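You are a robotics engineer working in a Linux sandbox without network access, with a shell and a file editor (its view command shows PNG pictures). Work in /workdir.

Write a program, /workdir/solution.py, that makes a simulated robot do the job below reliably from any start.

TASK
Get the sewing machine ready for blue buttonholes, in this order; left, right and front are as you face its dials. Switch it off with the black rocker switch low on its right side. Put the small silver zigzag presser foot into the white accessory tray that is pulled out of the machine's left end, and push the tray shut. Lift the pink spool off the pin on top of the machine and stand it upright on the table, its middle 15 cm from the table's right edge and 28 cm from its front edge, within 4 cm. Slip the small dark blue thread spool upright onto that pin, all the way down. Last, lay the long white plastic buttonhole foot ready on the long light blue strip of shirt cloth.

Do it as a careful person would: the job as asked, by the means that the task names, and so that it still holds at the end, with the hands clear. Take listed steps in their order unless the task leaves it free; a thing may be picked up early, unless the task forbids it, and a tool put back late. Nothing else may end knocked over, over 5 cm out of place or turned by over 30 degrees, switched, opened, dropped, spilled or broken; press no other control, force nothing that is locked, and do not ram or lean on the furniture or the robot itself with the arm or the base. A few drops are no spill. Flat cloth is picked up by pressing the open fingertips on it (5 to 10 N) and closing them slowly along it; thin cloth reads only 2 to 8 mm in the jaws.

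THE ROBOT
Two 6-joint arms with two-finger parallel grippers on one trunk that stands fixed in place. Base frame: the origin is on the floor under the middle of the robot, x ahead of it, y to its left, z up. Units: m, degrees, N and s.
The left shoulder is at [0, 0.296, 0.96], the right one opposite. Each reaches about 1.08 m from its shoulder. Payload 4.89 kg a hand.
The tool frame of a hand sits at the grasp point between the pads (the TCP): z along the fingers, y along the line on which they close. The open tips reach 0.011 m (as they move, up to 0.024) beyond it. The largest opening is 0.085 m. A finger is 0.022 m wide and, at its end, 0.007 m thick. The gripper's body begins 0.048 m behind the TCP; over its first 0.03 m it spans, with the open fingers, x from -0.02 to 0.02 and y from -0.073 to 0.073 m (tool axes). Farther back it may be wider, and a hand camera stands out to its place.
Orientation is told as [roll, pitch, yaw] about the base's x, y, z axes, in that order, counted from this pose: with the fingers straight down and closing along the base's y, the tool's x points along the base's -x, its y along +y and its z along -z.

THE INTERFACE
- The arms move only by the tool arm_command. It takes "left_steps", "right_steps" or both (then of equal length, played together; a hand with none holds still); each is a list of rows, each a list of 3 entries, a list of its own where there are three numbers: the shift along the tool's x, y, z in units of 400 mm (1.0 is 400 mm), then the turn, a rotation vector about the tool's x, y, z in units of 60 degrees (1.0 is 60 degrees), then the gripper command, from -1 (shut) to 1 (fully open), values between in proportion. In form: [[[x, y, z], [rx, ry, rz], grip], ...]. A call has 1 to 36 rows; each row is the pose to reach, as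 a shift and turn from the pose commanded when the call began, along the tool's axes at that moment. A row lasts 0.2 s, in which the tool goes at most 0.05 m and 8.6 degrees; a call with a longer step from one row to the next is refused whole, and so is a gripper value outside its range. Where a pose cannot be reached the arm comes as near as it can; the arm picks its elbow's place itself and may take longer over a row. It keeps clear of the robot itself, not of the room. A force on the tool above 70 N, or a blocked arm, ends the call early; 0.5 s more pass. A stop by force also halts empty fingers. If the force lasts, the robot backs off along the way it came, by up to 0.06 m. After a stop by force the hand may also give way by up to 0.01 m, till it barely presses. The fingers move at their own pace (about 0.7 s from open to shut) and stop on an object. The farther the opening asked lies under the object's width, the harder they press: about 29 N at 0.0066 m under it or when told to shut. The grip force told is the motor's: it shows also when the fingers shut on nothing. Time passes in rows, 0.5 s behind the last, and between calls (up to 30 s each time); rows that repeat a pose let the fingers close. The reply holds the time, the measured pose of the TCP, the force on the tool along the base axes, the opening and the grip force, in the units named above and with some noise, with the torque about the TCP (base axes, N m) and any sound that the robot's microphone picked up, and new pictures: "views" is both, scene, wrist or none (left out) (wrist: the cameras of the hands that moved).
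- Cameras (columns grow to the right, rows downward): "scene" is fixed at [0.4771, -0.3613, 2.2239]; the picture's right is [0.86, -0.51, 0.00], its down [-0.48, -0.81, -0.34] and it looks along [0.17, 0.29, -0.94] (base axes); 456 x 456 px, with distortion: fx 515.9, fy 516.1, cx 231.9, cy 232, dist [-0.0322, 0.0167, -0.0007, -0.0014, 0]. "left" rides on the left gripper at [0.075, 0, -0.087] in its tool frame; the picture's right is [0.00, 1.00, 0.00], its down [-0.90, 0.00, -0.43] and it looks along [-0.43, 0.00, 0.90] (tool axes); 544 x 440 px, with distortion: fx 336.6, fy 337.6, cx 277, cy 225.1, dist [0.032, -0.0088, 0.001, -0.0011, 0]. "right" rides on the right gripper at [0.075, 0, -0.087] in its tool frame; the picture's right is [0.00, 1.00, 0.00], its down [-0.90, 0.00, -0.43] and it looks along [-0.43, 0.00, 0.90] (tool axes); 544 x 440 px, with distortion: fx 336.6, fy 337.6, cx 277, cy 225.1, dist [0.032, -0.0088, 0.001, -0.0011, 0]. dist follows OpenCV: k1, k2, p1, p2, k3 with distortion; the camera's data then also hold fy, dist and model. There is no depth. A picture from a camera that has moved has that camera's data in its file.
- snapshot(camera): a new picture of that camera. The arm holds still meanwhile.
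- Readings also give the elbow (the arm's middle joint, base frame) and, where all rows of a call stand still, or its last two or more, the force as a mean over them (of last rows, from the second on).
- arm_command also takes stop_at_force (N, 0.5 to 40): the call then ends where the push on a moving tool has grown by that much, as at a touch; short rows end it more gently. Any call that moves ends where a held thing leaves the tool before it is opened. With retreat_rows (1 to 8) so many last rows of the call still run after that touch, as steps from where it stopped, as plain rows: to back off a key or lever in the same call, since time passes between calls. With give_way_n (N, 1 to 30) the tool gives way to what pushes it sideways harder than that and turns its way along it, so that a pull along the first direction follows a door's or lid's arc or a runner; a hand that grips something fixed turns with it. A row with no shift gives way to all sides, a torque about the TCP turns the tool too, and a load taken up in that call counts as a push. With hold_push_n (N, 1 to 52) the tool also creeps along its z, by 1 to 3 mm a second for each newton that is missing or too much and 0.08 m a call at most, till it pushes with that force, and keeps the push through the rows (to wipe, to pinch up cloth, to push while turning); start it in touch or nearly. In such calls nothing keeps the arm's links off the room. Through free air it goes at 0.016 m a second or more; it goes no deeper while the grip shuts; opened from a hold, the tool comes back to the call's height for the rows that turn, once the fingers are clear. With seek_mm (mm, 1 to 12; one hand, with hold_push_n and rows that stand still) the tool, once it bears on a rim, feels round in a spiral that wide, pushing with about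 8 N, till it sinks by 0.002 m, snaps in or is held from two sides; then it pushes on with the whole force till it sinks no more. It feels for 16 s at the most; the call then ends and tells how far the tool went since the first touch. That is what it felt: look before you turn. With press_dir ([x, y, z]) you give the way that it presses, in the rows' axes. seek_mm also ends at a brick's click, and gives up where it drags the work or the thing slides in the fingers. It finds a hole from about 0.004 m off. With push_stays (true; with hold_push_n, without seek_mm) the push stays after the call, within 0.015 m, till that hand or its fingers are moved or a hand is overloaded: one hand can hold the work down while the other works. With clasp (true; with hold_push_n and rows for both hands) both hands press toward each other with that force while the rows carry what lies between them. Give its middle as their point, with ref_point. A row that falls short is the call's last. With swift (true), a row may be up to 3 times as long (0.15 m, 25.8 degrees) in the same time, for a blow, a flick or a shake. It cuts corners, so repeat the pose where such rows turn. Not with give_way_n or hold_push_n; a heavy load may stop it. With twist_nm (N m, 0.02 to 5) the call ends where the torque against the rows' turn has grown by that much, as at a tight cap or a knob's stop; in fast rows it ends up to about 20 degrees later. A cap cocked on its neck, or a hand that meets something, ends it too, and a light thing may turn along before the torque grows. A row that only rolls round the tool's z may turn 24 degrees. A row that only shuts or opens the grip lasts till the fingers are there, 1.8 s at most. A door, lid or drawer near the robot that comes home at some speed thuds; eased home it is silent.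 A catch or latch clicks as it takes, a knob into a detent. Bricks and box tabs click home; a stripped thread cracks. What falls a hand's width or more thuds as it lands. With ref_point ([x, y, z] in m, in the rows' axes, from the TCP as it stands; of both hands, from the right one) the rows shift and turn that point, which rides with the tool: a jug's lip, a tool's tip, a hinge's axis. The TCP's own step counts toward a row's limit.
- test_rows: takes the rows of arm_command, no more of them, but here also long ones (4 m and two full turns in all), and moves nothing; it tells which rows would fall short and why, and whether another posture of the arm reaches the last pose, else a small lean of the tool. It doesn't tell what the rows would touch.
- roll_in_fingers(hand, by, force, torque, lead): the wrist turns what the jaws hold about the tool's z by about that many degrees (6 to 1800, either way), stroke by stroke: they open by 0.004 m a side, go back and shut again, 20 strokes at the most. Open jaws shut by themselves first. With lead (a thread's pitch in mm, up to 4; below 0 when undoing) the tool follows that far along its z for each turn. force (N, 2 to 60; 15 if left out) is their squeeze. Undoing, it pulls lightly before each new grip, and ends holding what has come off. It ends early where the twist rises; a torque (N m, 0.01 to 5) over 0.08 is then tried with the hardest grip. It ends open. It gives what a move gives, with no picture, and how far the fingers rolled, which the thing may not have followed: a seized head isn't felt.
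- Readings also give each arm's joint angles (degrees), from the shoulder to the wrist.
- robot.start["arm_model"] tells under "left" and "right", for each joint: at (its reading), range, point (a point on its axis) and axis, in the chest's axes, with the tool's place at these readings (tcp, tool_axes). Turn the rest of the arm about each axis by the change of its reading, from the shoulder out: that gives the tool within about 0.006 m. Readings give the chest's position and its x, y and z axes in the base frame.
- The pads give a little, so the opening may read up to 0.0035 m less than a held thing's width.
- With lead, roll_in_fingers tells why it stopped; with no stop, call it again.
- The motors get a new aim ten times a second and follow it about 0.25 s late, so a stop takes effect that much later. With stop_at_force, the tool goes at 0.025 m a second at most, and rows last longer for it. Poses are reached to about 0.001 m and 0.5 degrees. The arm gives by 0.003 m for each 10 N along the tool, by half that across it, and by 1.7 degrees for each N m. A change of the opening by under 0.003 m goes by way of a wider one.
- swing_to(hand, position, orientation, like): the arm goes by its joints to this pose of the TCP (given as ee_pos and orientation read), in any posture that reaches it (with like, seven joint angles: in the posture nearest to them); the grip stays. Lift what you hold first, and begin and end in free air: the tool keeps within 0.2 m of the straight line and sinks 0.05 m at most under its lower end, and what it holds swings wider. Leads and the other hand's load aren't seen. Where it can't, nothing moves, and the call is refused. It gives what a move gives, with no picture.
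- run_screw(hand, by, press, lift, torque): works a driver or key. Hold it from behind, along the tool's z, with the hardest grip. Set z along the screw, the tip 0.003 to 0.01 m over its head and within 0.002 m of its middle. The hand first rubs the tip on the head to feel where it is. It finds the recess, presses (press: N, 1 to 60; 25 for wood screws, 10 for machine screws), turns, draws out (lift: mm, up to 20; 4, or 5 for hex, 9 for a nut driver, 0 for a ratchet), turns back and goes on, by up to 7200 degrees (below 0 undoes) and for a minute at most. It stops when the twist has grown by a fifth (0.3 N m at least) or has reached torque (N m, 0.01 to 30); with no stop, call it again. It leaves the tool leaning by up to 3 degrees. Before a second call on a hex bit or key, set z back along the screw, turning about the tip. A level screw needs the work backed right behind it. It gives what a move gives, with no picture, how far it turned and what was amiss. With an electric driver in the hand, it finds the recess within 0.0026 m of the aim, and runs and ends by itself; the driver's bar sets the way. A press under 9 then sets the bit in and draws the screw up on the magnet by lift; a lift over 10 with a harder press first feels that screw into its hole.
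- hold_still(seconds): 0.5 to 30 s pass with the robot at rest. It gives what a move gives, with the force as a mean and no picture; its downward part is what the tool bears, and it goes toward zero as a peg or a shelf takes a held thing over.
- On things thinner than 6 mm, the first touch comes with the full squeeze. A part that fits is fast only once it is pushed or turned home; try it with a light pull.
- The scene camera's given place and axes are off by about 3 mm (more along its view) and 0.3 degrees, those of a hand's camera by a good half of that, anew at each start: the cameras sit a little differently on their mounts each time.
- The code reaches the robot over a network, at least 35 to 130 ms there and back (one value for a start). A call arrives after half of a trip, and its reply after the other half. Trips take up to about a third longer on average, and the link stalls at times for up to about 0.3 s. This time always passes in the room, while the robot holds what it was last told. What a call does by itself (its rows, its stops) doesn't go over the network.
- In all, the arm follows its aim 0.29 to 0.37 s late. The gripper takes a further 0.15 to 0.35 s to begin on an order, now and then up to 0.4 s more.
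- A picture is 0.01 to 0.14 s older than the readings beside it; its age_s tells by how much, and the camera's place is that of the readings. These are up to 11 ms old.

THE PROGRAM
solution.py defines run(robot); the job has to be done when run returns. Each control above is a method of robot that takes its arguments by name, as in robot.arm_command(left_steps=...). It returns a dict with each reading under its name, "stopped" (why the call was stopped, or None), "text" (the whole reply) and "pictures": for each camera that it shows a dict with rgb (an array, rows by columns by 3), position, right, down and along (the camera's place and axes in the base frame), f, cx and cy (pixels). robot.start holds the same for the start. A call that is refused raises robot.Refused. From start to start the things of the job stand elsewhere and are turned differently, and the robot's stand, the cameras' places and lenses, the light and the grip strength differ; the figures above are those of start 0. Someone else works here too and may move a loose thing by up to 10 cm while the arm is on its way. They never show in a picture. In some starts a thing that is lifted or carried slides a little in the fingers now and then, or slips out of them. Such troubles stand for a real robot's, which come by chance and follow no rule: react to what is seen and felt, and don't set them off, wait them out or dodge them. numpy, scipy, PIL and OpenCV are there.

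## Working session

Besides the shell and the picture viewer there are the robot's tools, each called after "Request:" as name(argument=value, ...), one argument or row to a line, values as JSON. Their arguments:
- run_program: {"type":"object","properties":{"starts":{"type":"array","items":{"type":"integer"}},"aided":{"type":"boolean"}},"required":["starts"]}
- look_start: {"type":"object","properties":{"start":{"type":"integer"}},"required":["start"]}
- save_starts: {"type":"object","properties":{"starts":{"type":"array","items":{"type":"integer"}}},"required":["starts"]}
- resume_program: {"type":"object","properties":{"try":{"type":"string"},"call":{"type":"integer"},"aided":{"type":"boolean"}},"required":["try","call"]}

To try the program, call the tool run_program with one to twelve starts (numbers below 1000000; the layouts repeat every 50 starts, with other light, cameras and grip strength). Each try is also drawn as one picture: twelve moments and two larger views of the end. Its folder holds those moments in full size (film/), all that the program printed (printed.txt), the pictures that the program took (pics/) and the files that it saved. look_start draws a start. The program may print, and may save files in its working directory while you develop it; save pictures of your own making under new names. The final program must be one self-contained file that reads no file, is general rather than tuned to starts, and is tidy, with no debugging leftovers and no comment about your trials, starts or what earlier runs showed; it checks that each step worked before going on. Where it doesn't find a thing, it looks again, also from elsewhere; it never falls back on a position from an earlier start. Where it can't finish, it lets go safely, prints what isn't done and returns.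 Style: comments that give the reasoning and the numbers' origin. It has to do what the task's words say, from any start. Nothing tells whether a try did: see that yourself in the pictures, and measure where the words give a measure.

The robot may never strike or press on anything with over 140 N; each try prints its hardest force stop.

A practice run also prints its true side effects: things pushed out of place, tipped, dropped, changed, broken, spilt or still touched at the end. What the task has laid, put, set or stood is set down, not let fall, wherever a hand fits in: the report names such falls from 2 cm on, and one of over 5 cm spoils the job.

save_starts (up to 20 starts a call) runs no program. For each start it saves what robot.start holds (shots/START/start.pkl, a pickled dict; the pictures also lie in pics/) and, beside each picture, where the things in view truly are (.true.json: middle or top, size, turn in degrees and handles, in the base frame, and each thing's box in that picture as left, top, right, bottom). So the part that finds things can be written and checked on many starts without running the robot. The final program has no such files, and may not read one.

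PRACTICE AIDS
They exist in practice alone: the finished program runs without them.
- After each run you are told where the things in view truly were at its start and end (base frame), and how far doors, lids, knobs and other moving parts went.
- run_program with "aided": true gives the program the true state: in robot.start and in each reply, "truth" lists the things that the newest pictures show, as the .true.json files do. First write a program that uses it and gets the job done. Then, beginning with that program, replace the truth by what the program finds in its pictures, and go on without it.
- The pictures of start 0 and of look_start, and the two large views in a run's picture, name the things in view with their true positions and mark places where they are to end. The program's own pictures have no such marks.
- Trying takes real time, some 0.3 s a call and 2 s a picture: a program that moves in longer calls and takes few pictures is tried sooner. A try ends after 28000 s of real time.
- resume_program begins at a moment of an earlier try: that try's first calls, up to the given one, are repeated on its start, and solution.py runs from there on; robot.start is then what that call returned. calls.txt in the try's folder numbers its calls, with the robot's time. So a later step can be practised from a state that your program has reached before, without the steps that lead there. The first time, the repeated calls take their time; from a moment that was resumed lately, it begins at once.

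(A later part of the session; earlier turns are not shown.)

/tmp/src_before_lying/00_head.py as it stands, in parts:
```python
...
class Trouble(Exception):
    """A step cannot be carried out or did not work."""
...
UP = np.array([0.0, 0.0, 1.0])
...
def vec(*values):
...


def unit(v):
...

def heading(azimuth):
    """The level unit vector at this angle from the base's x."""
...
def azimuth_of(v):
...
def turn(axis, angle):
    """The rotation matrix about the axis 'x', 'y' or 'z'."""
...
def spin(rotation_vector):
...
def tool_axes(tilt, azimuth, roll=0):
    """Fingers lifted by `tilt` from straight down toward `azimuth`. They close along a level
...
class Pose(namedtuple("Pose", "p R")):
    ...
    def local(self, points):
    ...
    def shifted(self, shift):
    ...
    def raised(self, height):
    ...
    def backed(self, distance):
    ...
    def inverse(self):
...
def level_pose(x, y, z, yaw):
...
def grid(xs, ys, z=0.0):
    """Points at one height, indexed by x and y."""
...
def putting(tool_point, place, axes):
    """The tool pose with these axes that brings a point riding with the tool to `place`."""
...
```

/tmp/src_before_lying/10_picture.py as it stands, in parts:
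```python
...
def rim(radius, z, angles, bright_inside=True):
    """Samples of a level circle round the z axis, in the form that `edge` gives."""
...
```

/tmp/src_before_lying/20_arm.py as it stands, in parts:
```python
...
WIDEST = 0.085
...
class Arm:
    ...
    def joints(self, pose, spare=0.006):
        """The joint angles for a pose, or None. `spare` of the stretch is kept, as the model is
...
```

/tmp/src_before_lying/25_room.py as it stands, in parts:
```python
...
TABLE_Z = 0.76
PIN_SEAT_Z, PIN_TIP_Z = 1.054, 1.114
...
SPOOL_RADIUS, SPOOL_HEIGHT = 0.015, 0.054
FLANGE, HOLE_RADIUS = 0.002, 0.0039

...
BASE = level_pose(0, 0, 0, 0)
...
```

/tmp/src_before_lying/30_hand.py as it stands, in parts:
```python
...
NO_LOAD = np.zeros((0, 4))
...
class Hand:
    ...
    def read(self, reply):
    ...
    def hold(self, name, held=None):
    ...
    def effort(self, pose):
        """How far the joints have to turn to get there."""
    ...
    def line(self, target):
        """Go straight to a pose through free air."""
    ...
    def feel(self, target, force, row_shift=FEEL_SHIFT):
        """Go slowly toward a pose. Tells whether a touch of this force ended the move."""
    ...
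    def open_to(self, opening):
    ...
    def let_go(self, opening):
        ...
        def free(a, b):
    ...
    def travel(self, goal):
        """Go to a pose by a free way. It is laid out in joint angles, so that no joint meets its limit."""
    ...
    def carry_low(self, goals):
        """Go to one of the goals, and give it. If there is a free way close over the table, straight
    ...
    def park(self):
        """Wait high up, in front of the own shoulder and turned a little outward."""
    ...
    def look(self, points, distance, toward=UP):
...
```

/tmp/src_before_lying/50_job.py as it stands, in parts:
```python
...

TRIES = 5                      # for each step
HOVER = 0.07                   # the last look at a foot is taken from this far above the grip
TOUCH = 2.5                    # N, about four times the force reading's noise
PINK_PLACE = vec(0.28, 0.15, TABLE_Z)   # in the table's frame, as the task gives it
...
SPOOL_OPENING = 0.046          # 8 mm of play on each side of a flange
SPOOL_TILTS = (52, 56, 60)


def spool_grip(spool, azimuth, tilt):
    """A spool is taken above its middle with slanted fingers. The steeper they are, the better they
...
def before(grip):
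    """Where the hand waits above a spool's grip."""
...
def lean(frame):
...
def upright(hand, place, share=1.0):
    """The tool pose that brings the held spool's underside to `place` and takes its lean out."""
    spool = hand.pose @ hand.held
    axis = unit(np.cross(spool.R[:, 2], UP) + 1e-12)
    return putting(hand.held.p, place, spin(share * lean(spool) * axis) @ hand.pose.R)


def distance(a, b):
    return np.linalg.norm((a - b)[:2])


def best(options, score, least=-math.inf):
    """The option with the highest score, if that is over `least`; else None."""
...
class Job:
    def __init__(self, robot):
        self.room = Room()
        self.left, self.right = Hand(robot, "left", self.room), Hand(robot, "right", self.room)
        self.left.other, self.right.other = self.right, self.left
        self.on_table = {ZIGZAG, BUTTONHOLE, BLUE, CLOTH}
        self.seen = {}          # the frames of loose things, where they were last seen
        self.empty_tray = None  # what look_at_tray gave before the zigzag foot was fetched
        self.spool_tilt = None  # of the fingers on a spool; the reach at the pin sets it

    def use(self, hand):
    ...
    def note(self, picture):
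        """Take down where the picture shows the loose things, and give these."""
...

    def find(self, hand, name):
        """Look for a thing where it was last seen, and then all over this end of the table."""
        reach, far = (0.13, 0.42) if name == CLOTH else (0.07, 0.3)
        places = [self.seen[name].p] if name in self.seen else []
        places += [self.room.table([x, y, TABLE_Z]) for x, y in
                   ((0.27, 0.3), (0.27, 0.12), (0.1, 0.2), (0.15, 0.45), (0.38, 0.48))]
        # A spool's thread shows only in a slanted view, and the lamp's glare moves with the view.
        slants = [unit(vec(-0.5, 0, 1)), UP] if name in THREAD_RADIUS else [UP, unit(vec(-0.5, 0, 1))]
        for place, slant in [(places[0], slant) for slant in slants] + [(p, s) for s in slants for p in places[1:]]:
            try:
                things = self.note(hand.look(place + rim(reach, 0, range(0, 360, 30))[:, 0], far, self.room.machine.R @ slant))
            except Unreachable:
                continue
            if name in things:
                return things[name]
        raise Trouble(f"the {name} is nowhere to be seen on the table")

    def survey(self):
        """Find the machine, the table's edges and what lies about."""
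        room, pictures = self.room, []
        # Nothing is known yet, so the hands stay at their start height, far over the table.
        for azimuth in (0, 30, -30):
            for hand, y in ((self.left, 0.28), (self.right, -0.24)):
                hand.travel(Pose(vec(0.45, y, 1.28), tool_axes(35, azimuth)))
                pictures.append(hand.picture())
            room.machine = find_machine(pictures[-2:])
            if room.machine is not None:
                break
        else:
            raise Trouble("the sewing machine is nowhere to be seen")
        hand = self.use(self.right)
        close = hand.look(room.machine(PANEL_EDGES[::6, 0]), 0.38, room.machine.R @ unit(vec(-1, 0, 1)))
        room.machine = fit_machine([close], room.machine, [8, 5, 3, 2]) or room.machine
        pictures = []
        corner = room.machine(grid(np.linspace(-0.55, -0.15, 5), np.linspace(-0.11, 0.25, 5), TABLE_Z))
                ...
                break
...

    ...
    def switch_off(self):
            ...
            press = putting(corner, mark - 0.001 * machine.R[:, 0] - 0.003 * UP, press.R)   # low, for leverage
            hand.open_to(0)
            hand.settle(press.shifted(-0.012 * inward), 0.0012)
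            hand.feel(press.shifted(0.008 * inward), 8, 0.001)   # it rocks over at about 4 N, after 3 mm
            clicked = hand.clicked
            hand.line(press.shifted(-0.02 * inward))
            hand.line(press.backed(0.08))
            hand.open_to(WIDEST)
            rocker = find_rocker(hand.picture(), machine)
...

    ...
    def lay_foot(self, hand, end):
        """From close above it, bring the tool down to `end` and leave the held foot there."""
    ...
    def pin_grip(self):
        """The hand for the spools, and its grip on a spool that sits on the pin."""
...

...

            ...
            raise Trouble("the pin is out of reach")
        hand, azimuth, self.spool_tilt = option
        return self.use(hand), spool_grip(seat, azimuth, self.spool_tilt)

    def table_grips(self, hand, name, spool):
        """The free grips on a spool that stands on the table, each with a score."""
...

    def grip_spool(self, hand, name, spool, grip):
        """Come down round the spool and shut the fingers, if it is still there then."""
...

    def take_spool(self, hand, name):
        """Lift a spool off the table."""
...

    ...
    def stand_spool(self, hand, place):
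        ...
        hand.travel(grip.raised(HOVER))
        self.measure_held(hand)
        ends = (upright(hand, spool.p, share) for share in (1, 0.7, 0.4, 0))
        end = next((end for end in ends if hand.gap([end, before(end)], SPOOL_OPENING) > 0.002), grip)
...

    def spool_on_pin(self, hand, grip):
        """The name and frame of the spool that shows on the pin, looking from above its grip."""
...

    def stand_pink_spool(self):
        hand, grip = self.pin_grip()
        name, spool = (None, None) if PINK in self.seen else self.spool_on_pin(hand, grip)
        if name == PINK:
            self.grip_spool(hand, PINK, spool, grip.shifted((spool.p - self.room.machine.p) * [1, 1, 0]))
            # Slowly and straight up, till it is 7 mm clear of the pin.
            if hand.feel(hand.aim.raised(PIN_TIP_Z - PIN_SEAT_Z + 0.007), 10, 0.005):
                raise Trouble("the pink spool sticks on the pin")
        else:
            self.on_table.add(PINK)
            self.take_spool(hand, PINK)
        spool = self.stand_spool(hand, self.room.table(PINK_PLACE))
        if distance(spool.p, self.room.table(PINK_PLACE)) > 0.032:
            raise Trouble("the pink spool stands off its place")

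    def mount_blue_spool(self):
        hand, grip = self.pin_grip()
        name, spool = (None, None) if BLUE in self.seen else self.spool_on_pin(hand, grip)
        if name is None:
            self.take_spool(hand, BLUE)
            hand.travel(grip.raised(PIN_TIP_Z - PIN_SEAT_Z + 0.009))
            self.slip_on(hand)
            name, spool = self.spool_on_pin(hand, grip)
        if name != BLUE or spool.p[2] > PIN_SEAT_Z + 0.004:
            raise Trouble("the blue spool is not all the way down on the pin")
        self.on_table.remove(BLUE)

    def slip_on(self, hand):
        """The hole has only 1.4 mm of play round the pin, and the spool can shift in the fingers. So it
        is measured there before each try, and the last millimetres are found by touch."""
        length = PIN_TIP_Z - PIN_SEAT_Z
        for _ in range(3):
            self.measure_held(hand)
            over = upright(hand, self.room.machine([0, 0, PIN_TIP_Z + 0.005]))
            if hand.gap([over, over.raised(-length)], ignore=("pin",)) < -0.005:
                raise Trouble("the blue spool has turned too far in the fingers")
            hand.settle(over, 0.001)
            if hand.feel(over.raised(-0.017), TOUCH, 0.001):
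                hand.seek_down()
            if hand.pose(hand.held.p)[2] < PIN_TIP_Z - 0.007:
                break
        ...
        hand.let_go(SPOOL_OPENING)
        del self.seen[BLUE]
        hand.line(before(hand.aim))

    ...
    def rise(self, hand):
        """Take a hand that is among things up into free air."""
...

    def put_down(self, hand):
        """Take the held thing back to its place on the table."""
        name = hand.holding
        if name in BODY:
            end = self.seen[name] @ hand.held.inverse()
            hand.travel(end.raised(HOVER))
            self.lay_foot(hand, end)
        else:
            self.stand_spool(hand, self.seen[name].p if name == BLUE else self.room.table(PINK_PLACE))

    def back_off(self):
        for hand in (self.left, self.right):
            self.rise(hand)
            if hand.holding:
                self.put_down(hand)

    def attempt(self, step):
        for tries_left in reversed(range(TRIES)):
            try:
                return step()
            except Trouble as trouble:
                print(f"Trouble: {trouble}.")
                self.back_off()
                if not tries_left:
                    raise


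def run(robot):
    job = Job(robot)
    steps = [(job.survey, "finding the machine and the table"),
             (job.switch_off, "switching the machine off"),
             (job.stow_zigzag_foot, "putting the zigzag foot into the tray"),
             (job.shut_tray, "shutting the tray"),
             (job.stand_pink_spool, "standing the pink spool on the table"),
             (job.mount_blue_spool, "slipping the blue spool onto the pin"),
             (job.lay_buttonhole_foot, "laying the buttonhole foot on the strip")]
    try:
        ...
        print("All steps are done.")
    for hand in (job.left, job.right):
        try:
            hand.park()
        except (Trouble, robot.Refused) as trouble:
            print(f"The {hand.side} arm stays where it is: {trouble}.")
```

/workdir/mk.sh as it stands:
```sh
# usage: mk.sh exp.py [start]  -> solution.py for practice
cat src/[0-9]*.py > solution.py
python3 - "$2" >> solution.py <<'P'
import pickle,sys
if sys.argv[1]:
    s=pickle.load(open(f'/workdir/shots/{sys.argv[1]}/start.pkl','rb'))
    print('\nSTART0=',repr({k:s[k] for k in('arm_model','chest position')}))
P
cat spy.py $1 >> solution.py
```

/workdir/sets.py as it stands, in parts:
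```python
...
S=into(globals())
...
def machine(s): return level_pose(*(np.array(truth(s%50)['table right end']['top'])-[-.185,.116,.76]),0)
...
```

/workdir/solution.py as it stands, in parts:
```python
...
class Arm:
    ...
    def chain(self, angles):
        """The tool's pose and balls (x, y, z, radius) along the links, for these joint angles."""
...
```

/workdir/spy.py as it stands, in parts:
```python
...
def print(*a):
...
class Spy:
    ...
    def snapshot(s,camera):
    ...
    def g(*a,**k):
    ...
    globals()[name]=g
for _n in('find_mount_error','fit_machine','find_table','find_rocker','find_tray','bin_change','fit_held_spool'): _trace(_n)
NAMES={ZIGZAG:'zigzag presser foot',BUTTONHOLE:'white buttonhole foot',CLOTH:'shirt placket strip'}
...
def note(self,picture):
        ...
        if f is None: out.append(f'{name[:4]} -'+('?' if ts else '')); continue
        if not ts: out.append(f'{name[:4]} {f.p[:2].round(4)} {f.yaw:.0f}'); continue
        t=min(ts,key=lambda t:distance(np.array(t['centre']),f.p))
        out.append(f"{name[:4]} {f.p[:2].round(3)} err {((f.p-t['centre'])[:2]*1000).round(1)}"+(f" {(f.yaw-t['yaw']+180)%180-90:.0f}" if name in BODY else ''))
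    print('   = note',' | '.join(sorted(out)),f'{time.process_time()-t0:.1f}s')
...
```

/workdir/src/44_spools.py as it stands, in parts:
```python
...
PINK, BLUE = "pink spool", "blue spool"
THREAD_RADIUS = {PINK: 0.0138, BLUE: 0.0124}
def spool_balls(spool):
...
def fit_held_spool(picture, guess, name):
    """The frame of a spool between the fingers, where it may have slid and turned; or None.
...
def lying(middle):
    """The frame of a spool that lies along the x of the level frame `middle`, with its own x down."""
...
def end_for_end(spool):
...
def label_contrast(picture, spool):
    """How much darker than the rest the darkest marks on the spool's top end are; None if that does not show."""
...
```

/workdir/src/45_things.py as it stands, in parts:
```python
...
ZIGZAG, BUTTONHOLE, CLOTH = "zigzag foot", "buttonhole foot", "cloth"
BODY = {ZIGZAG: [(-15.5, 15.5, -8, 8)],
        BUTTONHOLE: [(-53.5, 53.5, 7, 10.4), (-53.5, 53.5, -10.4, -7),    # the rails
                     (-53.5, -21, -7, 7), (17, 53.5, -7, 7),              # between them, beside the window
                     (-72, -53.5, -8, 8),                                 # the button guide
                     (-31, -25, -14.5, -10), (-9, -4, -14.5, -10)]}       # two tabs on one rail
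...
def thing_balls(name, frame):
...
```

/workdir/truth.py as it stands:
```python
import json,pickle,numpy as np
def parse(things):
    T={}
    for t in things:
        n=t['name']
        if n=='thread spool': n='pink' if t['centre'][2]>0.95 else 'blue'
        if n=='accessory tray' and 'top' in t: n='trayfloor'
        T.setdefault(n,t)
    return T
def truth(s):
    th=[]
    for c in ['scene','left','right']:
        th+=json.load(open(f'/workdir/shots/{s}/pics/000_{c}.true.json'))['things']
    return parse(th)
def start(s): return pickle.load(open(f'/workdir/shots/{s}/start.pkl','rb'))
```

View /workdir/v/a.png

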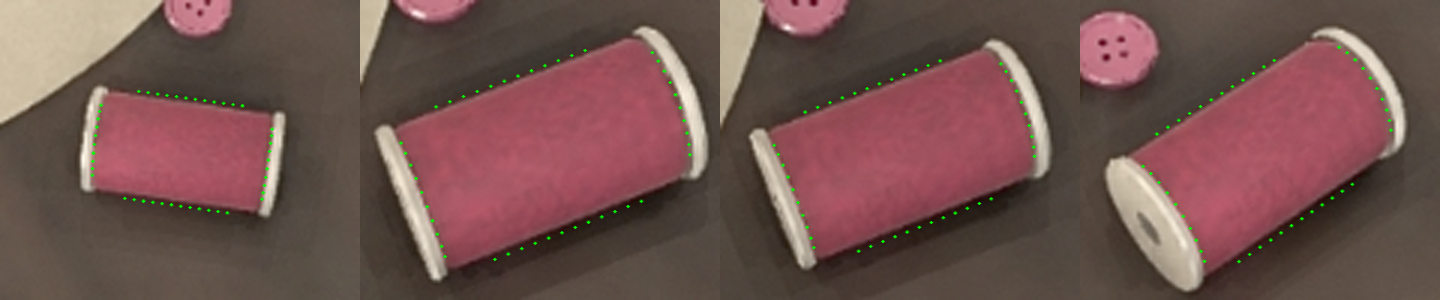

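```bash
cd /workdir; python3 - <<'E'
p='src/50_job.py'; s=open(p).read()
def between(a,b,new):
    global s
    i=s.index(a); j=s.index(b,i); s=s[:i]+new+s[j:]

between("    def find(self, hand, name):","    def survey(self):",'''    def find(self, hand, name):
        """Look for a thing where it was last seen, and then all over the table, with either hand."""
        reach, far = (0.13, 0.42) if name == CLOTH else (0.07, 0.3)
        places = [self.seen[name].p] if name in self.seen else []
        places += [self.room.table([x, y, TABLE_Z]) for x, y in SEARCH_PLACES]
        # A spool's thread shows only in a slanted view, and the lamp's glare moves with the view.
        slants = [unit(vec(-0.5, 0, 1)), UP] if name in THREAD_RADIUS else [UP, unit(vec(-0.5, 0, 1))]
        for place, slant in [(places[0], slant) for slant in slants] + [(p, s) for s in slants for p in places[1:]]:
            for looker in (hand, hand.other):
                try:
                    things = self.note(self.use(looker).look(ring(place, reach), far, self.room.machine.R @ slant))
                except Unreachable:
                    continue
                if name in things:
                    self.use(hand)
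                    return things[name]
                break
        raise Trouble(f"the {name} is nowhere to be seen on the table")

''')
s=s.replace('''SPOOL_TILTS = (52, 56, 60)
''','''SPOOL_TILTS = (52, 56, 60)
SEARCH_PLACES = ((0.27, 0.3), (0.27, 0.12), (0.1, 0.2), (0.15, 0.45), (0.38, 0.48), (0.58, 0.5), (0.2, 0.7))
''')
s=s.replace('''def distance(a, b):''','''def ring(middle, radius):
    return middle + rim(radius, 0, range(0, 360, 30))[:, 0]


def distance(a, b):''')
s=s.replace("TRIES = 5                      # for each step","TRIES = 6                      # for each step")

between("    def table_grips(self","    def grip_spool(self",'''    def table_grips(self, hand, name, spool, tilt):
        """The free grips on a spool that stands on the table, each with a score."""
        grips = []
        for azimuth in range(-130, 131, 10):
            grip = spool_grip(spool, azimuth, tilt)
            gap = hand.gap([grip, grip.raised(0.05), before(grip)], SPOOL_OPENING, (name,))
            if gap > 0.003:   # a millimetre of room weighs as much as 20 degrees of joint travel
                grips.append((min(gap, 0.012) - 5e-5 * hand.effort(before(grip)), grip))
        return grips

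    def shut_on_spool(self, hand, name, held, width=0.028):
        hand.open_to(0)
        if abs(hand.opening - width) > 0.005:
            raise Trouble(f"the fingers missed the {name}")
        hand.hold(name, held)
        self.room.things.pop(name, None)

''')
s=s.replace('''        hand.open_to(0)
        if abs(hand.opening - 0.028) > 0.005:
            raise Trouble(f"the fingers missed the {name}")
        hand.hold(name, grip.inverse() @ spool)
        self.room.things.pop(name, None)

    def take_spool''','''        self.shut_on_spool(hand, name, grip.inverse() @ spool)

    def take_spool''')

between("    def take_spool(self","    def spool_on_pin(self",'''    def take_spool(self, hand, name, spool=None):
        """Lift a spool off the table."""
        for _ in range(2 * TRIES):
            spool = spool or self.find(hand, name)
            if lean(spool) > 45:
                spool = self.stand_up(name, spool)
                self.use(hand)
            grips = self.table_grips(hand, name, spool, self.spool_tilt)
            if not grips:
                self.shift_spool(name, spool)
                spool = None
                continue
            grip = max(grips, key=lambda option: option[0])[1]
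            # It may have been moved meanwhile: go on only if it is seen again from right above it.
            hand.open_to(WIDEST)
            hand.travel(before(grip))
            aimed, spool = spool, self.note(hand.picture()).get(name)
            if spool and distance(spool.p, aimed.p) < 0.006 and lean(spool) < 45:
                break
        else:
            raise Trouble(f"the {name} is not where it was seen")
        self.grip_spool(hand, name, spool, grip.shifted(spool.p - aimed.p))
        hand.line(hand.aim.raised(HOVER))

    def measure_held(self, hand):
        """See how the spool sits in the fingers now. Tells whether that could be made out."""
        for _ in range(2):
            spool = fit_held_spool(hand.picture(), hand.pose @ hand.held, hand.holding)
            if spool is not None:
                hand.hold(hand.holding, hand.pose.inverse() @ spool)
                return True
            hand.line(hand.aim.raised(0.01).backed(0.01))   # another background
        return False

    def room_at(self, place):
        return self.room.gap(spool_balls(level_pose(*place, 0)), NO_LOAD)

    def spare_places(self, near):
        """Places on the bare table between the cloth and the machine, the roomy and near ones first."""
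        places = self.room.table(grid(np.arange(0.17, 0.32, 0.035), np.arange(0.08, 0.45, 0.04), TABLE_Z)).reshape(-1, 3)
        return sorted(places, key=lambda place: 0.1 * distance(place, near) - min(self.room_at(place), 0.07))

    def standing_place(self, hand):
        """Where the held spool is to be stood, and the grip there. The pink goes to its own place if it can."""
        name, goal = hand.holding, self.room.table(PINK_PLACE)
        tilt = float(np.clip(180 - lean(hand.held), SPOOL_TILTS[0], FALLEN_TILTS[-1]))

        def merit(place):
            return min(0.045, self.room_at(place)) - 0.6 * distance(place, goal)

        # Of the 4 cm that the task allows, up to 2.4 serve to leave room round the other things.
        round_goal = sorted([goal] + [place for r in (0.008, 0.016, 0.024) for place in ring(goal, r)], key=merit, reverse=True)
        groups = [round_goal[:9], round_goal[9:]] if name == PINK else []
        for group in groups + [[place] for place in self.spare_places(hand.pose.p)]:
            options = [(score + 0.3 * merit(place), place, grip) for place in group if self.room_at(place) > 0.002
                       for score, grip in self.table_grips(hand, name, level_pose(*place, 0), tilt)]
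            if options:
                return max(options, key=lambda option: option[0])[1:]
        raise Trouble(f"there is no room to stand the {name}")

    def stand_spool(self, hand):
        """Stand the held spool on the table, and give its frame as it is seen afterwards."""
        name = hand.holding
        place, grip = self.standing_place(hand)
        hand.travel(grip.raised(HOVER))
        self.measure_held(hand)
        ends = (upright(hand, place, share) for share in (1, 0.7, 0.4, 0))
        end = next((end for end in ends if hand.gap([end, before(end)], SPOOL_OPENING) > 0.002), grip)
        hand.line(end.raised(0.012))
        if not hand.feel(end.raised(-0.016), TOUCH):
            raise Trouble(f"the {name} did not meet the table")
        hand.let_go(SPOOL_OPENING)
        hand.line(before(hand.aim))
        hand.open_to(WIDEST)
        self.on_table.add(name)
        self.place(name, level_pose(*place, 0))
        return self.note(hand.picture()).get(name) or self.find(hand, name)

    def grip_from_above(self, name, spool, grips, width):
        """Take a spool with the hand and the grip that have most room. Gives the hand, or None if none is free."""
        opening = width + 0.018

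        def score(option):
            hand, (rank, grip) = option
            gap = hand.gap([grip, grip.backed(0.04), grip.backed(0.08)], opening, (name, "other arm"))
            return -1 if gap < 0.002 else 1 + min(gap, 0.008) - 0.0005 * rank - 1e-6 * hand.effort(grip)

        option = best(list(itertools.product((self.left, self.right), grips)), score, 0)
        if option is None:
            return None
        hand, grip = self.use(option[0]), option[1][1]
        hand.open_to(WIDEST)
        hand.travel(grip.backed(0.08))
        seen = self.note(hand.picture()).get(name)
        shift = seen and seen(SPOOL_MIDDLE) - spool(SPOOL_MIDDLE)
        if seen is None or np.linalg.norm(shift) > 0.008 or abs(seen.R[:, 2] @ spool.R[:, 2]) < 0.97:
            raise Trouble(f"the {name} is not where it was seen")
        hand.open_to(opening)
        hand.line(grip.shifted(shift).backed(0.045))
        if hand.feel(grip.shifted(shift), TOUCH, 0.004):
            raise Trouble(f"the fingers did not come down round the {name}")
        self.shut_on_spool(hand, name, grip.inverse() @ spool, width)
        return hand

    def label_up(self, name, spool):
        """A lying spool's frame with its z toward the end that bears the label, which is its top."""
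        for end in sorted((spool, end_for_end(spool)), key=lambda end: end.R[0, 2]):   # the one facing the robot first
            for hand in sorted((self.left, self.right), key=lambda hand: -hand.arm.mirror[1, 1] * end.R[1, 2], reverse=True):
                try:
                    picture = self.use(hand).look(end(ring(SPOOL_HEIGHT * UP, SPOOL_RADIUS)), 0.19, unit(end.R[:, 2] + UP))
                except Unreachable:
                    continue
                contrast = label_contrast(picture, end)
                if contrast is not None:
                    return end if contrast > 0.2 else end_for_end(end)
        return spool

    def stand_up(self, name, spool):
        """Stand a spool that has fallen over. The hand takes it slanted along its axis, the way it would
        take it if the table were a wall."""
        for _ in range(2):
            spool = self.label_up(name, spool)
            # The fingertips stay 2 mm over the table, or pass over a foot that lies alongside.
            grips = [(rank + 4 * (up > 0.005), (spool @ spool_grip(BASE, 0, tilt)).raised(up))
                     for rank, tilt in enumerate(FALLEN_TILTS) for up in (0.0045, 0.011)]
            hand = self.grip_from_above(name, spool, grips, 0.028)
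            if hand is not None:
                hand.line(hand.aim.raised(HOVER))
                return self.stand_spool(hand)
            spool = self.shift_spool(name, spool)
        raise Trouble(f"there is no room to stand the {name} up")

    def shift_spool(self, name, spool):
        """Take a spool from above, as it stands or lies, to where there is room round it."""
        slants = [(tilt / 10, spin(tilt * heading(way))) for tilt in (0, 15, 30) for way in range(0, 360 if tilt else 1, 45)]
        if lean(spool) < 45:
            point, choices = spool.p + 0.04 * UP, [(range(0, 360, 20), 0.028)]
        else:   # across it, or else by its ends
            along = azimuth_of(spool.R[:, 2])
            point, choices = spool(SPOOL_MIDDLE) + 0.003 * UP, [((along, along + 180), 0.028), ((along - 90, along + 90), SPOOL_HEIGHT)]
        for azimuths, width in choices:
            grips = [(abs(tilt) / 10, putting(vec(0, 0, 0.014), point, tool_axes(tilt, azimuth)))
                     for azimuth in azimuths for tilt in (-40, -25, -12, 0, 12, 25, 40)]
            hand = self.grip_from_above(name, spool, grips, width)
            if hand is not None:
                break
        else:
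            raise Trouble(f"there is no room to take the {name}")
        hand.line(hand.aim.raised(0.018))
        self.lay_aside(hand)
        return self.find(hand, name)

    def lay_aside(self, hand):
        """Set a thing that is held from above down on a spare place. What lies is laid with its top toward the robot."""
        name, frame = hand.holding, hand.aim @ hand.held
        low = thing_balls(name, frame)
        drop = np.min(low[:, 2] - low[:, 3]) - TABLE_Z + 0.0015
        first = 180 - azimuth_of(frame.R[:, 2]) if lean(frame) > 45 else 0
        for place, off in itertools.product(self.spare_places(frame.p), (0, 45, -45, 90, -90, 180)):
            end = putting(hand.held(SPOOL_MIDDLE), vec(*place[:2], frame(SPOOL_MIDDLE)[2] - drop), turn("z", first + off) @ hand.aim.R)
            if hand.gap([end, end.backed(0.08)], hand.opening + 0.018) > 0.005:
                break
        else:
            raise Trouble(f"there is no room to set the {name} down")
        hand.carry_low([end.raised(0.018)])
        hand.feel(end.raised(-0.012), TOUCH)
        frame = hand.pose @ hand.held
        hand.let_go(hand.opening + 0.018)
        hand.line(hand.aim.backed(0.08))
        self.place(name, frame)

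''')
s=s.replace('''        slants = [(tilt / 10, spin(tilt * heading(way))) for tilt in (0, 15, 30) for way in range(0, 360 if tilt else 1, 45)]
''','')
s=s.replace("SEARCH_PLACES = ","FALLEN_TILTS = (58, 64, 70, 75)   # flatter than that, the hand's body would meet the table\nSEARCH_PLACES = ",1)

between("    def stand_pink_spool(self","    def slip_on(self",'''    def stand_pink_spool(self):
        hand, grip = self.pin_grip()
        name, spool = self.spool_on_pin(hand, grip)
        if name == PINK:
            self.grip_spool(hand, PINK, spool, grip.shifted((spool.p - self.room.machine.p) * [1, 1, 0]))
            # Slowly and straight up, till it is 7 mm clear of the pin.
            if hand.feel(hand.aim.raised(PIN_TIP_Z - PIN_SEAT_Z + 0.007), 10, 0.005):
                raise Trouble("the pink spool sticks on the pin")
            self.correct_pink_spool(self.stand_spool(hand))
        else:
            self.correct_pink_spool()

    def correct_pink_spool(self, spool=None):
        """See that the pink spool stands on its place, and stand it there if it does not."""
        def placed():
            return lean(spool) < 45 and distance(spool.p, self.room.table(PINK_PLACE)) < 0.032

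        hand = self.pin_grip()[0]
        self.on_table.add(PINK)
        spool = spool or self.find(hand, PINK)
        if lean(spool) > 45:
            spool = self.stand_up(PINK, spool)
        if not placed():
            self.take_spool(self.use(hand), PINK, spool)
            spool = self.stand_spool(hand)
        if not placed():
            raise Trouble("the pink spool does not stand on its place")

    def mount_blue_spool(self):
        hand, grip = self.pin_grip()
        name, spool = self.spool_on_pin(hand, grip)
        if name is None:
            self.take_spool(hand, BLUE)
            hand.travel(grip.raised(PIN_TIP_Z - PIN_SEAT_Z + 0.009))
            self.slip_on(hand)
            name, spool = self.spool_on_pin(hand, grip)
        if name != BLUE or spool.p[2] > PIN_SEAT_Z + 0.004:
            raise Trouble("the blue spool is not all the way down on the pin")
        self.on_table.remove(BLUE)

''')
s=s.replace('''            self.measure_held(hand)
            over = upright''','''            if not self.measure_held(hand):
                raise Trouble("the blue spool is not to be made out in the fingers")
            over = upright''')
s=s.replace("        del self.seen[BLUE]\n","")

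between("    def put_down(self","def run(robot)",'''    def put_down(self, hand):
        name = hand.holding
        if name in BODY:   # back to where it lay
            end = self.seen[name] @ hand.held.inverse()
            hand.travel(end.raised(HOVER))
            self.lay_foot(hand, end)
        elif abs(hand.held.R[0, 2]) > 0.65 and hand.held.R[2, 2] < -0.2 and hand.held.R[0, 2] > 0:   # held for standing it
            self.stand_spool(hand)
        else:
            self.lay_aside(hand)

    def back_off(self):
        for hand in (self.left, self.right):
            self.rise(hand)
            if hand.holding:
                self.put_down(hand)

    def attempt(self, step):
        """Carry out a step. Each try begins with free hands and a new look at how things stand."""
        for number in range(TRIES):
            try:
                if number:
                    self.back_off()
                return step()
            except Trouble as trouble:
                print(f"Trouble: {trouble}.")
                if isinstance(trouble, Slipped):   # the search for it begins under where it fell
                    self.seen[trouble.name] = level_pose(*trouble.place[:2], TABLE_Z, 0)
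                if number == TRIES - 1:
                    raise


''')
s=s.replace('''             (job.lay_buttonhole_foot, "laying the buttonhole foot on the strip")]''','''             (job.lay_buttonhole_foot, "laying the buttonhole foot on the strip"),
             (job.correct_pink_spool, "seeing that the pink spool still stands on its place")]''')
s=s.replace('''    for hand in (job.left, job.right):
        try:
            hand.park()
        except (Trouble, robot.Refused) as trouble:
            print(f"The {hand.side} arm stays where it is: {trouble}.")
''','''    for move in (job.back_off, job.left.park, job.right.park):
        try:
            job.attempt(move)
        except (Trouble, robot.Refused) as trouble:
            print(f"A hand is not clear: {trouble}.")
''')
open(p,'w').write(s)
p='src/25_room.py'; s=open(p).read()
s=s.replace("FLANGE, HOLE_RADIUS =","SPOOL_MIDDLE = SPOOL_HEIGHT / 2 * UP\nFLANGE, HOLE_RADIUS =")
open(p,'w').write(s)
E
cat t9.py
```

```text
# offline: do all the planned poses and ways exist?
from sets import *
import time
class Fake:
    def __init__(s,st): s.start=st
    def test_rows(s,**k): return {'text':'ok'}
def play(self,poses,**o):
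    self.aim=self.pose=poses[-1]; self.angles=self.arm.joints(self.pose,0); self.opening=(self.grip+1)/2*WIDEST; self.force=np.zeros(3); s=len(poses); self.rowsn=getattr(self,'rowsn',0)+s
Hand.play=play
def fr(t): return level_pose(*t['centre'][:2],.76,t['yaw']-90)
for s in map(int,sys.argv[1:]) if sys.argv[1:] else range(50):
  t0=time.time()
  try:
    T=truth(s); j=Job(Fake(start(s))); room=j.room; M=room.machine=machine(s); room.table=M.shifted(vec(-.515,-.074,0))
    j.place(BLUE,fr(T['blue'])); j.place(BUTTONHOLE,fr(T['white buttonhole foot'])); j.place(ZIGZAG,fr(T['zigzag presser foot']))
    z=j.foot_grip(j.left,ZIGZAG,j.seen[ZIGZAG]) is not None
    room.things.pop(ZIGZAG); room.tray_out=0
    j.left.park(); j.right.park()
    h,g=j.pin_grip(); h.travel(before(g)); ja=h.angles.round()
    goal=level_pose(*room.table(PINK_PLACE),0)
    h.hold(PINK,g.inverse()@M.raised(PIN_SEAT_Z)); h.play([g.raised(.067)]); h.opening=.028
    goal,tg=j.standing_place(h,PINK,goal.p); sh=np.linalg.norm(goal.p-room.table(PINK_PLACE)); gp=h.gap([tg,before(tg)],SPOOL_OPENING); h.rowsn=0; h.travel(tg.raised(.07)); r1=h.rowsn; jb=h.angles.round(); h.hold(None); j.place(PINK,goal); h.play([before(tg)])
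    bg=max(j.table_grips(h,BLUE,j.seen[BLUE]),key=lambda o:o[0])[1]; h.travel(before(bg)); jc=h.angles.round()
    h.hold(BLUE,bg.inverse()@j.seen[BLUE]); room.things.pop(BLUE); h.play([bg.raised(.07)]); h.rowsn=0; h.travel(g.raised(.069)); h.hold(None)
    b=[j.foot_grip(k,BUTTONHOLE,j.seen[BUTTONHOLE]) is not None for k in(j.left,j.right)]
    print(s,M.p[:2].round(2),z,b,h.side,j.spool_tilt,round(sh*1000),round(gp*1000),ja[2:],jb[4:],jc[4:],r1,h.rowsn,round(time.time()-t0,1),flush=True)
  except Exception as e: print(s,'FAIL',repr(e),flush=True)
```

```bash
cd /workdir; python3 - <<'E'
p='src/50_job.py'; s=open(p).read()
def between(a,b,new):
    global s
    i=s.index(a); j=s.index(b,i); s=s[:i]+new+s[j:]
s=s.replace('''        elif abs(hand.held.R[0, 2]) > 0.65 and hand.held.R[2, 2] < -0.2 and hand.held.R[0, 2] > 0:   # held for standing it
''','''        elif hand.held.R[0, 2] > 0.3 and hand.held.R[2, 2] < 0:   # its top is toward the camera, as in spool_grip
''')
s=s.replace('''            for hand in sorted((self.left, self.right), key=lambda hand: -hand.arm.mirror[1, 1] * end.R[1, 2], reverse=True):
''','''            for hand in (self.left, self.right) if end.R[1, 2] > 0 else (self.right, self.left):
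''')
between("    def lay_aside(self","        hand.carry_low([end.raised(0.018)])",'''    def lay_aside(self, hand):
        """Set a spool that is held from above down on a spare place; a lying one with its top toward the robot."""
        name, spool = hand.holding, hand.aim @ hand.held
        height, turned = (SPOOL_RADIUS, 180 - azimuth_of(spool.R[:, 2])) if lean(spool) > 45 else (SPOOL_HEIGHT / 2, 0)
        for place, off in itertools.product(self.spare_places(spool.p), (0, 45, -45, 90, -90, 180)):
            end = putting(hand.held(SPOOL_MIDDLE), place + height * UP, turn("z", turned + off) @ hand.aim.R)
            if hand.gap([end, end.backed(0.08)], hand.opening + 0.018) > 0.005:
                break
        else:
            raise Trouble(f"there is no room to set the {name} down")
''')
s=s.replace('''        frame = hand.pose @ hand.held
        hand.let_go(hand.opening + 0.018)
        hand.line(hand.aim.backed(0.08))
        self.place(name, frame)
''','''        spool = hand.pose @ hand.held
        hand.let_go(hand.opening + 0.018)
        hand.line(hand.aim.backed(0.08))
        self.place(name, spool)
''')
open(p,'w').write(s)
E
cat > t14.py <<'E'
# offline: lying / moved spools at random places: can the plan be made?
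from sets import *
import time,collections
class Fake:
    def __init__(s,st): s.start=st
    def test_rows(s,**k): return {'text':'ok'}
W={}
def play(self,poses,**o):
    self.aim=self.pose=poses[-1]; a=self.arm.joints(self.pose,0)
    if a is None: raise Trouble('OUT OF REACH')
    self.angles=a; self.opening=(self.grip+1)/2*WIDEST; self.force=np.zeros(3)
    if self.holding: self.opening=W['w']; W['at']=self.pose@self.held
Hand.play=play
def feel(self,t,f,r=0):
    if self.holding:
        low=(t@self.held)(SPOOL_MIDDLE)[2]-TABLE_Z-(SPOOL_RADIUS if lean(t@self.held)>45 else .027)
        self.play([t.raised(-low)]); return True
    self.play([t]); return False
Hand.feel=feel; Hand.picture=lambda s:None
def shut(self,hand,name,held,width=.028):
    W['w']=width; hand.grip=-1; hand.opening=width; hand.hold(name,held); self.room.things.pop(name,None); W['ev'].append(hand.side[0]+f'{180-lean(held):.0f}'+('E' if width>.04 else ''))
Job.shut_on_spool=shut
Job.measure_held=lambda s,h:True
def note(self,p): self.place(W['name'],W['at']); return {W['name']:W['at']}
Job.note=note
S.label_contrast=lambda p,end: .5 if end.R[:,2]@W['at'].R[:,2]>0 else 0
S.seek_flange=lambda p,s,w:s
def fr(t): return level_pose(*t['centre'][:2],.76,t['yaw']-90)
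mode=sys.argv[1]; rng=np.random.default_rng(int(sys.argv[2])); C=collections.Counter()
for k in range(int(sys.argv[3])):
    s=int(rng.integers(50)); T=truth(s); j=Job(Fake(start(s))); room=j.room; M=room.machine=machine(s); room.table=M.shifted(vec(-.515,-.074,0)); room.tray_out=0
    j.place(BUTTONHOLE,fr(T['white buttonhole foot'])); j.place(PINK,level_pose(*room.table(PINK_PLACE),0))
    while True:
        if mode=='up': sp=fr(T['blue']).shifted(rng.uniform(.03,.1)*heading(rng.uniform(0,360)))
        elif mode=='wall': sp=lying(M@level_pose(-.097-.017,rng.uniform(-.04,.25),TABLE_Z,rng.choice([90,-90])))
        else: sp=lying(level_pose(*room.table([rng.uniform(.03,.4),rng.uniform(.03,.55),TABLE_Z]),rng.uniform(0,360)))
        if room.gap(spool_balls(sp),NO_LOAD)>-.002 and room.table.local(sp.p)[1]>.015: break
    W.update(name=BLUE,at=sp,ev=[]); j.place(BLUE,sp); t0=time.time()
    try:
        j.left.park(); j.right.park(); h,g=j.pin_grip(); j.take_spool(h,BLUE); h.travel(g.raised(.069)); res='ok'
    except Trouble as e: res=str(e)
    C[res,len(W['ev'])]+=1
    if res!='ok' or len(W['ev'])>(1 if mode=='up' else 2): print(s,M.p[:2].round(2),room.table.local(sp(SPOOL_MIDDLE))[:2].round(2),round(azimuth_of(sp.R[:,2])),res,W['ev'],round(time.time()-t0),flush=True)
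print(mode,C)
E
export OMP_NUM_THREADS=1; (timeout 550 python3 t14.py up 1 100 > /tmp/a.txt 2>&1 & timeout 550 python3 t14.py lie 1 60 > /tmp/b.txt 2>&1; wait); cat /tmp/a.txt /tmp/b.txt
```

```text
7 [ 0.87 -0.03] [0.34 0.17] 0 ok ['r0', 'r52'] 17
15 [ 0.87 -0.03] [0.33 0.17] 0 ok ['r0', 'r52'] 14
1 [ 0.87 -0.03] [0.32 0.14] 0 ok ['r0', 'r52'] 12
23 [ 0.82 -0.08] [0.38 0.1 ] -18 ok ['l130', 'l58', 'r52'] 27
3 [0.92 0.12] [0.21 0.54] -14 the blue spool is not where it was seen ['l58', 'l0', 'l0', 'l0', 'l0', 'l0', 'l0', 'l0', 'l0', 'l0', 'l0', 'l0', 'l0'] 116
36 [0.92 0.02] [0.39 0.3 ] 42 there is no room to take the blue spool [] 4
40 [ 0.87 -0.03] [0.33 0.13] 29 ok ['r90E', 'l58', 'r52'] 17
12 [ 0.77 -0.03] [0.34 0.18] 77 ok ['r102', 'l58', 'r52'] 20
7 [ 0.87 -0.03] [0.35 0.36] -68 ok ['l90', 'r58', 'r52'] 17
```

```bash
cd /workdir; python3 - <<'E'
p='src/50_job.py'; s=open(p).read()
def between(a,b,new):
    global s
    i=s.index(a); j=s.index(b,i); s=s[:i]+new+s[j:]
between("    def spare_places(self","    def standing_place",'''    def spare_places(self, near):
        """Places on the bare table between the cloth and the machine where the hand that serves the pin
        can take a spool; the roomy and near ones first."""
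        places = self.room.table(grid(np.arange(0.17, 0.32, 0.035), np.arange(0.08, 0.45, 0.04), TABLE_Z)).reshape(-1, 3)
        for place in sorted(places, key=lambda place: 0.1 * distance(place, near) - min(self.room_at(place), 0.07)):
            if len(self.table_grips(self.spool_hand, None, level_pose(*place, 0), self.spool_tilt)) > 2:
                yield place

''')
s=s.replace("for group in groups + [[place] for place in self.spare_places(hand.pose.p)]:","for group in itertools.chain(groups, ([place] for place in self.spare_places(hand.pose.p))):")
s=s.replace("for place, off in itertools.product(self.spare_places(spool.p), (0, 45, -45, 90, -90, 180)):","for place, off in ((place, off) for place in self.spare_places(spool.p) for off in (0, 45, -45, 90, -90, 180)):")
s=s.replace("before(grip)], SPOOL_OPENING, (name,))\n            if gap > 0.003:",'before(grip)], SPOOL_OPENING, (name, "other arm"))\n            if gap > 0.003:')
s=s.replace('''        hand, azimuth, self.spool_tilt = option
        return self.use(hand), spool_grip(seat, azimuth, self.spool_tilt)''','''        self.spool_hand, azimuth, self.spool_tilt = option
        return self.use(self.spool_hand), spool_grip(seat, azimuth, self.spool_tilt)''')
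s=s.replace('''        self.spool_tilt = None  # of the fingers on a spool; the reach at the pin sets it
''','''        self.spool_hand = None  # the hand that serves the pin,
        self.spool_tilt = None  # and the tilt of its fingers there
''')
open(p,'w').write(s)
s=open('spy.py').read()
s=s.replace("'bin_change','fit_held_spool')","'bin_change','fit_held_spool','label_contrast')")
s=s.replace("((f.p-t['centre'])[:2]*1000).round(1)}\"+","((mid-t['centre'])[:2]*1000).round(1)}\"+(f\" LYING {azimuth_of(f.R[:,2]):.0f} (tilt {t['tilt']})\" if lean(f)>45 else f\" tilt {t['tilt']}\" if t.get('tilt') else '')+")
s=s.replace("        t=min(ts,key","        mid=f(SPOOL_MIDDLE) if name in THREAD_RADIUS else f.p\n        t=min(ts,key")
s=s.replace("out.append(f'{name[:4]} {f.p[:2].round(4)} {f.yaw:.0f}')","out.append(f'{name[:4]} {f.p[:2].round(4)} {f.yaw:.0f}'+' LYING'*(lean(f)>45))")
open('spy.py','w').write(s)
E
cat > e8.py <<'E'
def topple(j,h,rng):
    """practice only: lay the held spool down at a random place and direction"""
    name=h.holding
    for _ in range(300):
        mid=level_pose(*j.room.table([rng.uniform(.15,.37),rng.uniform(.08,.42),TABLE_Z]),rng.uniform(0,360))
        end=(lying(mid)@h.held.inverse()).raised(.012)
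        if j.room.gap(spool_balls(lying(mid)),NO_LOAD)>.003 and h.gap([end,end.raised(.08)],.05)>.003:
            try: h.travel(end.raised(.08))
            except Unreachable: continue
            h.line(end); h.let_go(.05); h.line(end.raised(.08)); j.seen[name]=mid; print(' TOPPLED',name,mid.p.round(3),round(mid.yaw)); return
    raise Trouble('no place to topple')
def run(robot):
    r=Spy(robot); j=Job(r); j.survey(); rng=np.random.default_rng(int(j.room.machine.p[0]*1e5))
    h,g=j.pin_grip()
    def tilts(): r.snapshot(camera='scene'); print('tilts',[t['tilt'] for t in r.now if t['name']=='thread spool'])
    _,spool=j.spool_on_pin(h,g)
    j.grip_spool(h,PINK,spool,g.shifted((spool.p-j.room.machine.p)*[1,1,0])); h.feel(h.aim.raised(.067),10,.005)
    for k in range(2):
        if k: j.attempt(lambda:j.take_spool(j.use(h),PINK))
        topple(j,h,rng); j.attempt(j.correct_pink_spool); tilts()
    for k in range(3):
        j.attempt(lambda:j.take_spool(j.use(h),BLUE)); tilts(); topple(j,h,rng)
    j.attempt(j.mount_blue_spool); tilts()
E
bash mk.sh e8.py; python3 -c "import ast;ast.parse(open('solution.py').read())"
```

```text
(no output)
```

Request:
run_program(
  starts=[4],
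  aided=true,
)

```text
start 4: the program crashed; ended at 202 s after 90 calls; force stops 0; side effects: spool pink tipped; picture: runs/018_start4/film.png
truly, at the start (base frame, m): power switch middle [0.774, -0.099, 0.818], turned to 12.0 degrees (shut -12.0, open 12.0); zigzag presser foot middle [0.469, 0.261, 0.763], turned 127.0 degrees; accessory tray top [0.779, 0.262, 0.782], turned -90.0 degrees; accessory tray middle [0.771, 0.304, 0.812], slid to 0.1 (shut 0.0, open 0.1); thread spool middle [0.82, -0.026, 1.081], turned -59.0 degrees; table right end top [0.635, 0.09, 0.76], turned -90.0 degrees; thread spool middle [0.535, 0.048, 0.787], turned -60.0 degrees; spool pin top [0.82, -0.026, 1.054], turned -90.0 degrees; white buttonhole foot middle [0.61, 0.138, 0.764], turned 129.0 degrees; shirt placket strip middle [0.382, 0.115, 0.761]; stitch dial middle [0.731, -0.046, 1.0], turned to -60.0 degrees (shut -100.0, open 100.0); winder spindle middle [0.776, -0.056, 1.06], turned to -0.0 degrees (shut 0.0, open 360.0); bobbin winder middle [0.776, -0.049, 1.056], slid to 0.0 (shut 0.0, open 0.01)
truly, at the end (base frame, m): power switch middle [0.774, -0.099, 0.818], turned to 12.0 degrees (shut -12.0, open 12.0); zigzag presser foot middle [0.469, 0.261, 0.763], turned 127.0 degrees; accessory tray top [0.779, 0.262, 0.782], turned -90.0 degrees; accessory tray middle [0.771, 0.304, 0.812], slid to 0.1 (shut 0.0, open 0.1); thread spool middle [0.511, 0.131, 0.775], turned 162.0 degrees; table right end top [0.635, 0.09, 0.76], turned -90.0 degrees; thread spool middle [0.538, 0.047, 0.787], turned -61.0 degrees; spool pin top [0.82, -0.026, 1.054], turned -90.0 degrees; white buttonhole foot middle [0.61, 0.138, 0.764], turned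 129.0 degrees; shirt placket strip middle [0.382, 0.115, 0.761]; button guide plate middle [0.566, 0.104, 0.763], slid to 0.012 (shut 0.012, open 0.028); buttonhole foot carriage middle [0.628, 0.155, 0.762], slid to -0.0 (shut 0.0, open 0.034); spare bobbin middle [0.675, 0.225, 0.766], turned -52.0 degrees; speed slider middle [0.733, -0.046, 0.867], slid to 0.0 (shut -0.015, open 0.015); start and stop key middle [0.737, 0.175, 0.946], slid to -0.0 (shut 0.0, open 0.003); stitch length dial middle [0.731, -0.046, 0.928], turned to 45.0 degrees (shut -90.0, open 90.0)
truly, parts that move: power switch turns from -12 (shut) to 12 (open) degrees: 12 at the start, 12 to 12 on the way, 12 at the end; accessory tray slides from 0 (shut) to 100 (open) mm: 100 at the start, 100 to 100 on the way, 100 at the end; stitch dial turns from -100 (shut) to 100 (open) degrees: -60 at the start, -60 to -60 on the way, -60 at the end; winder spindle turns from 0 (shut) to 360 (open) degrees: -0 at the start, -0 to -0 on the way, -0 at the end; bobbin winder slides from 0 (shut) to 10 (open) mm: 0 at the start, 0 to 0 on the way, 0 at the end; thread tension dial turns from -50 (shut) to 50 (open) degrees: -0 at the start, -0 to -0 on the way, -0 at the end; reverse key slides from 0 (shut) to 3 (open) mm: -0 at the start, -0 to -0 on the way, -0 at the end; hand wheel turns from 0 (shut) to 360 (open) degrees: 0 at the start, 0 to 0 on the way, -0 at the end
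Trouble: the pink spool is not where it was seen.
Trouble: the pink spool is not where it was seen.
Trouble: the pink spool is not where it was seen.
Trouble: the pink spool is not where it was seen.
Trouble: the pink spool is not where it was seen.
Trouble: the pink spool is not where it was seen.
Traceback (most recent call last):
  File "solution.py", line 2105, in run
    topple(j,h,rng); j.attempt(j.correct_pink_spool); tilts()
                     ~~~~~~~~~^^^^^^^^^^^^^^^^^^^^^^
  File "solution.py", line 1966, in attempt
    return step()
  File "solution.py", line 1889, in correct_pink_spool
    spool = self.stand_up(PINK, spool)
  File "solution.py", line 1812, in stand_up
    hand = self.grip_from_above(name, spool, grips, 0.028)
  File "solution.py", line 1783, in grip_from_above
    raise Trouble(f"the {name} is not where it was seen")
<run_path>.Trouble: the pink spool is not where it was seen
```

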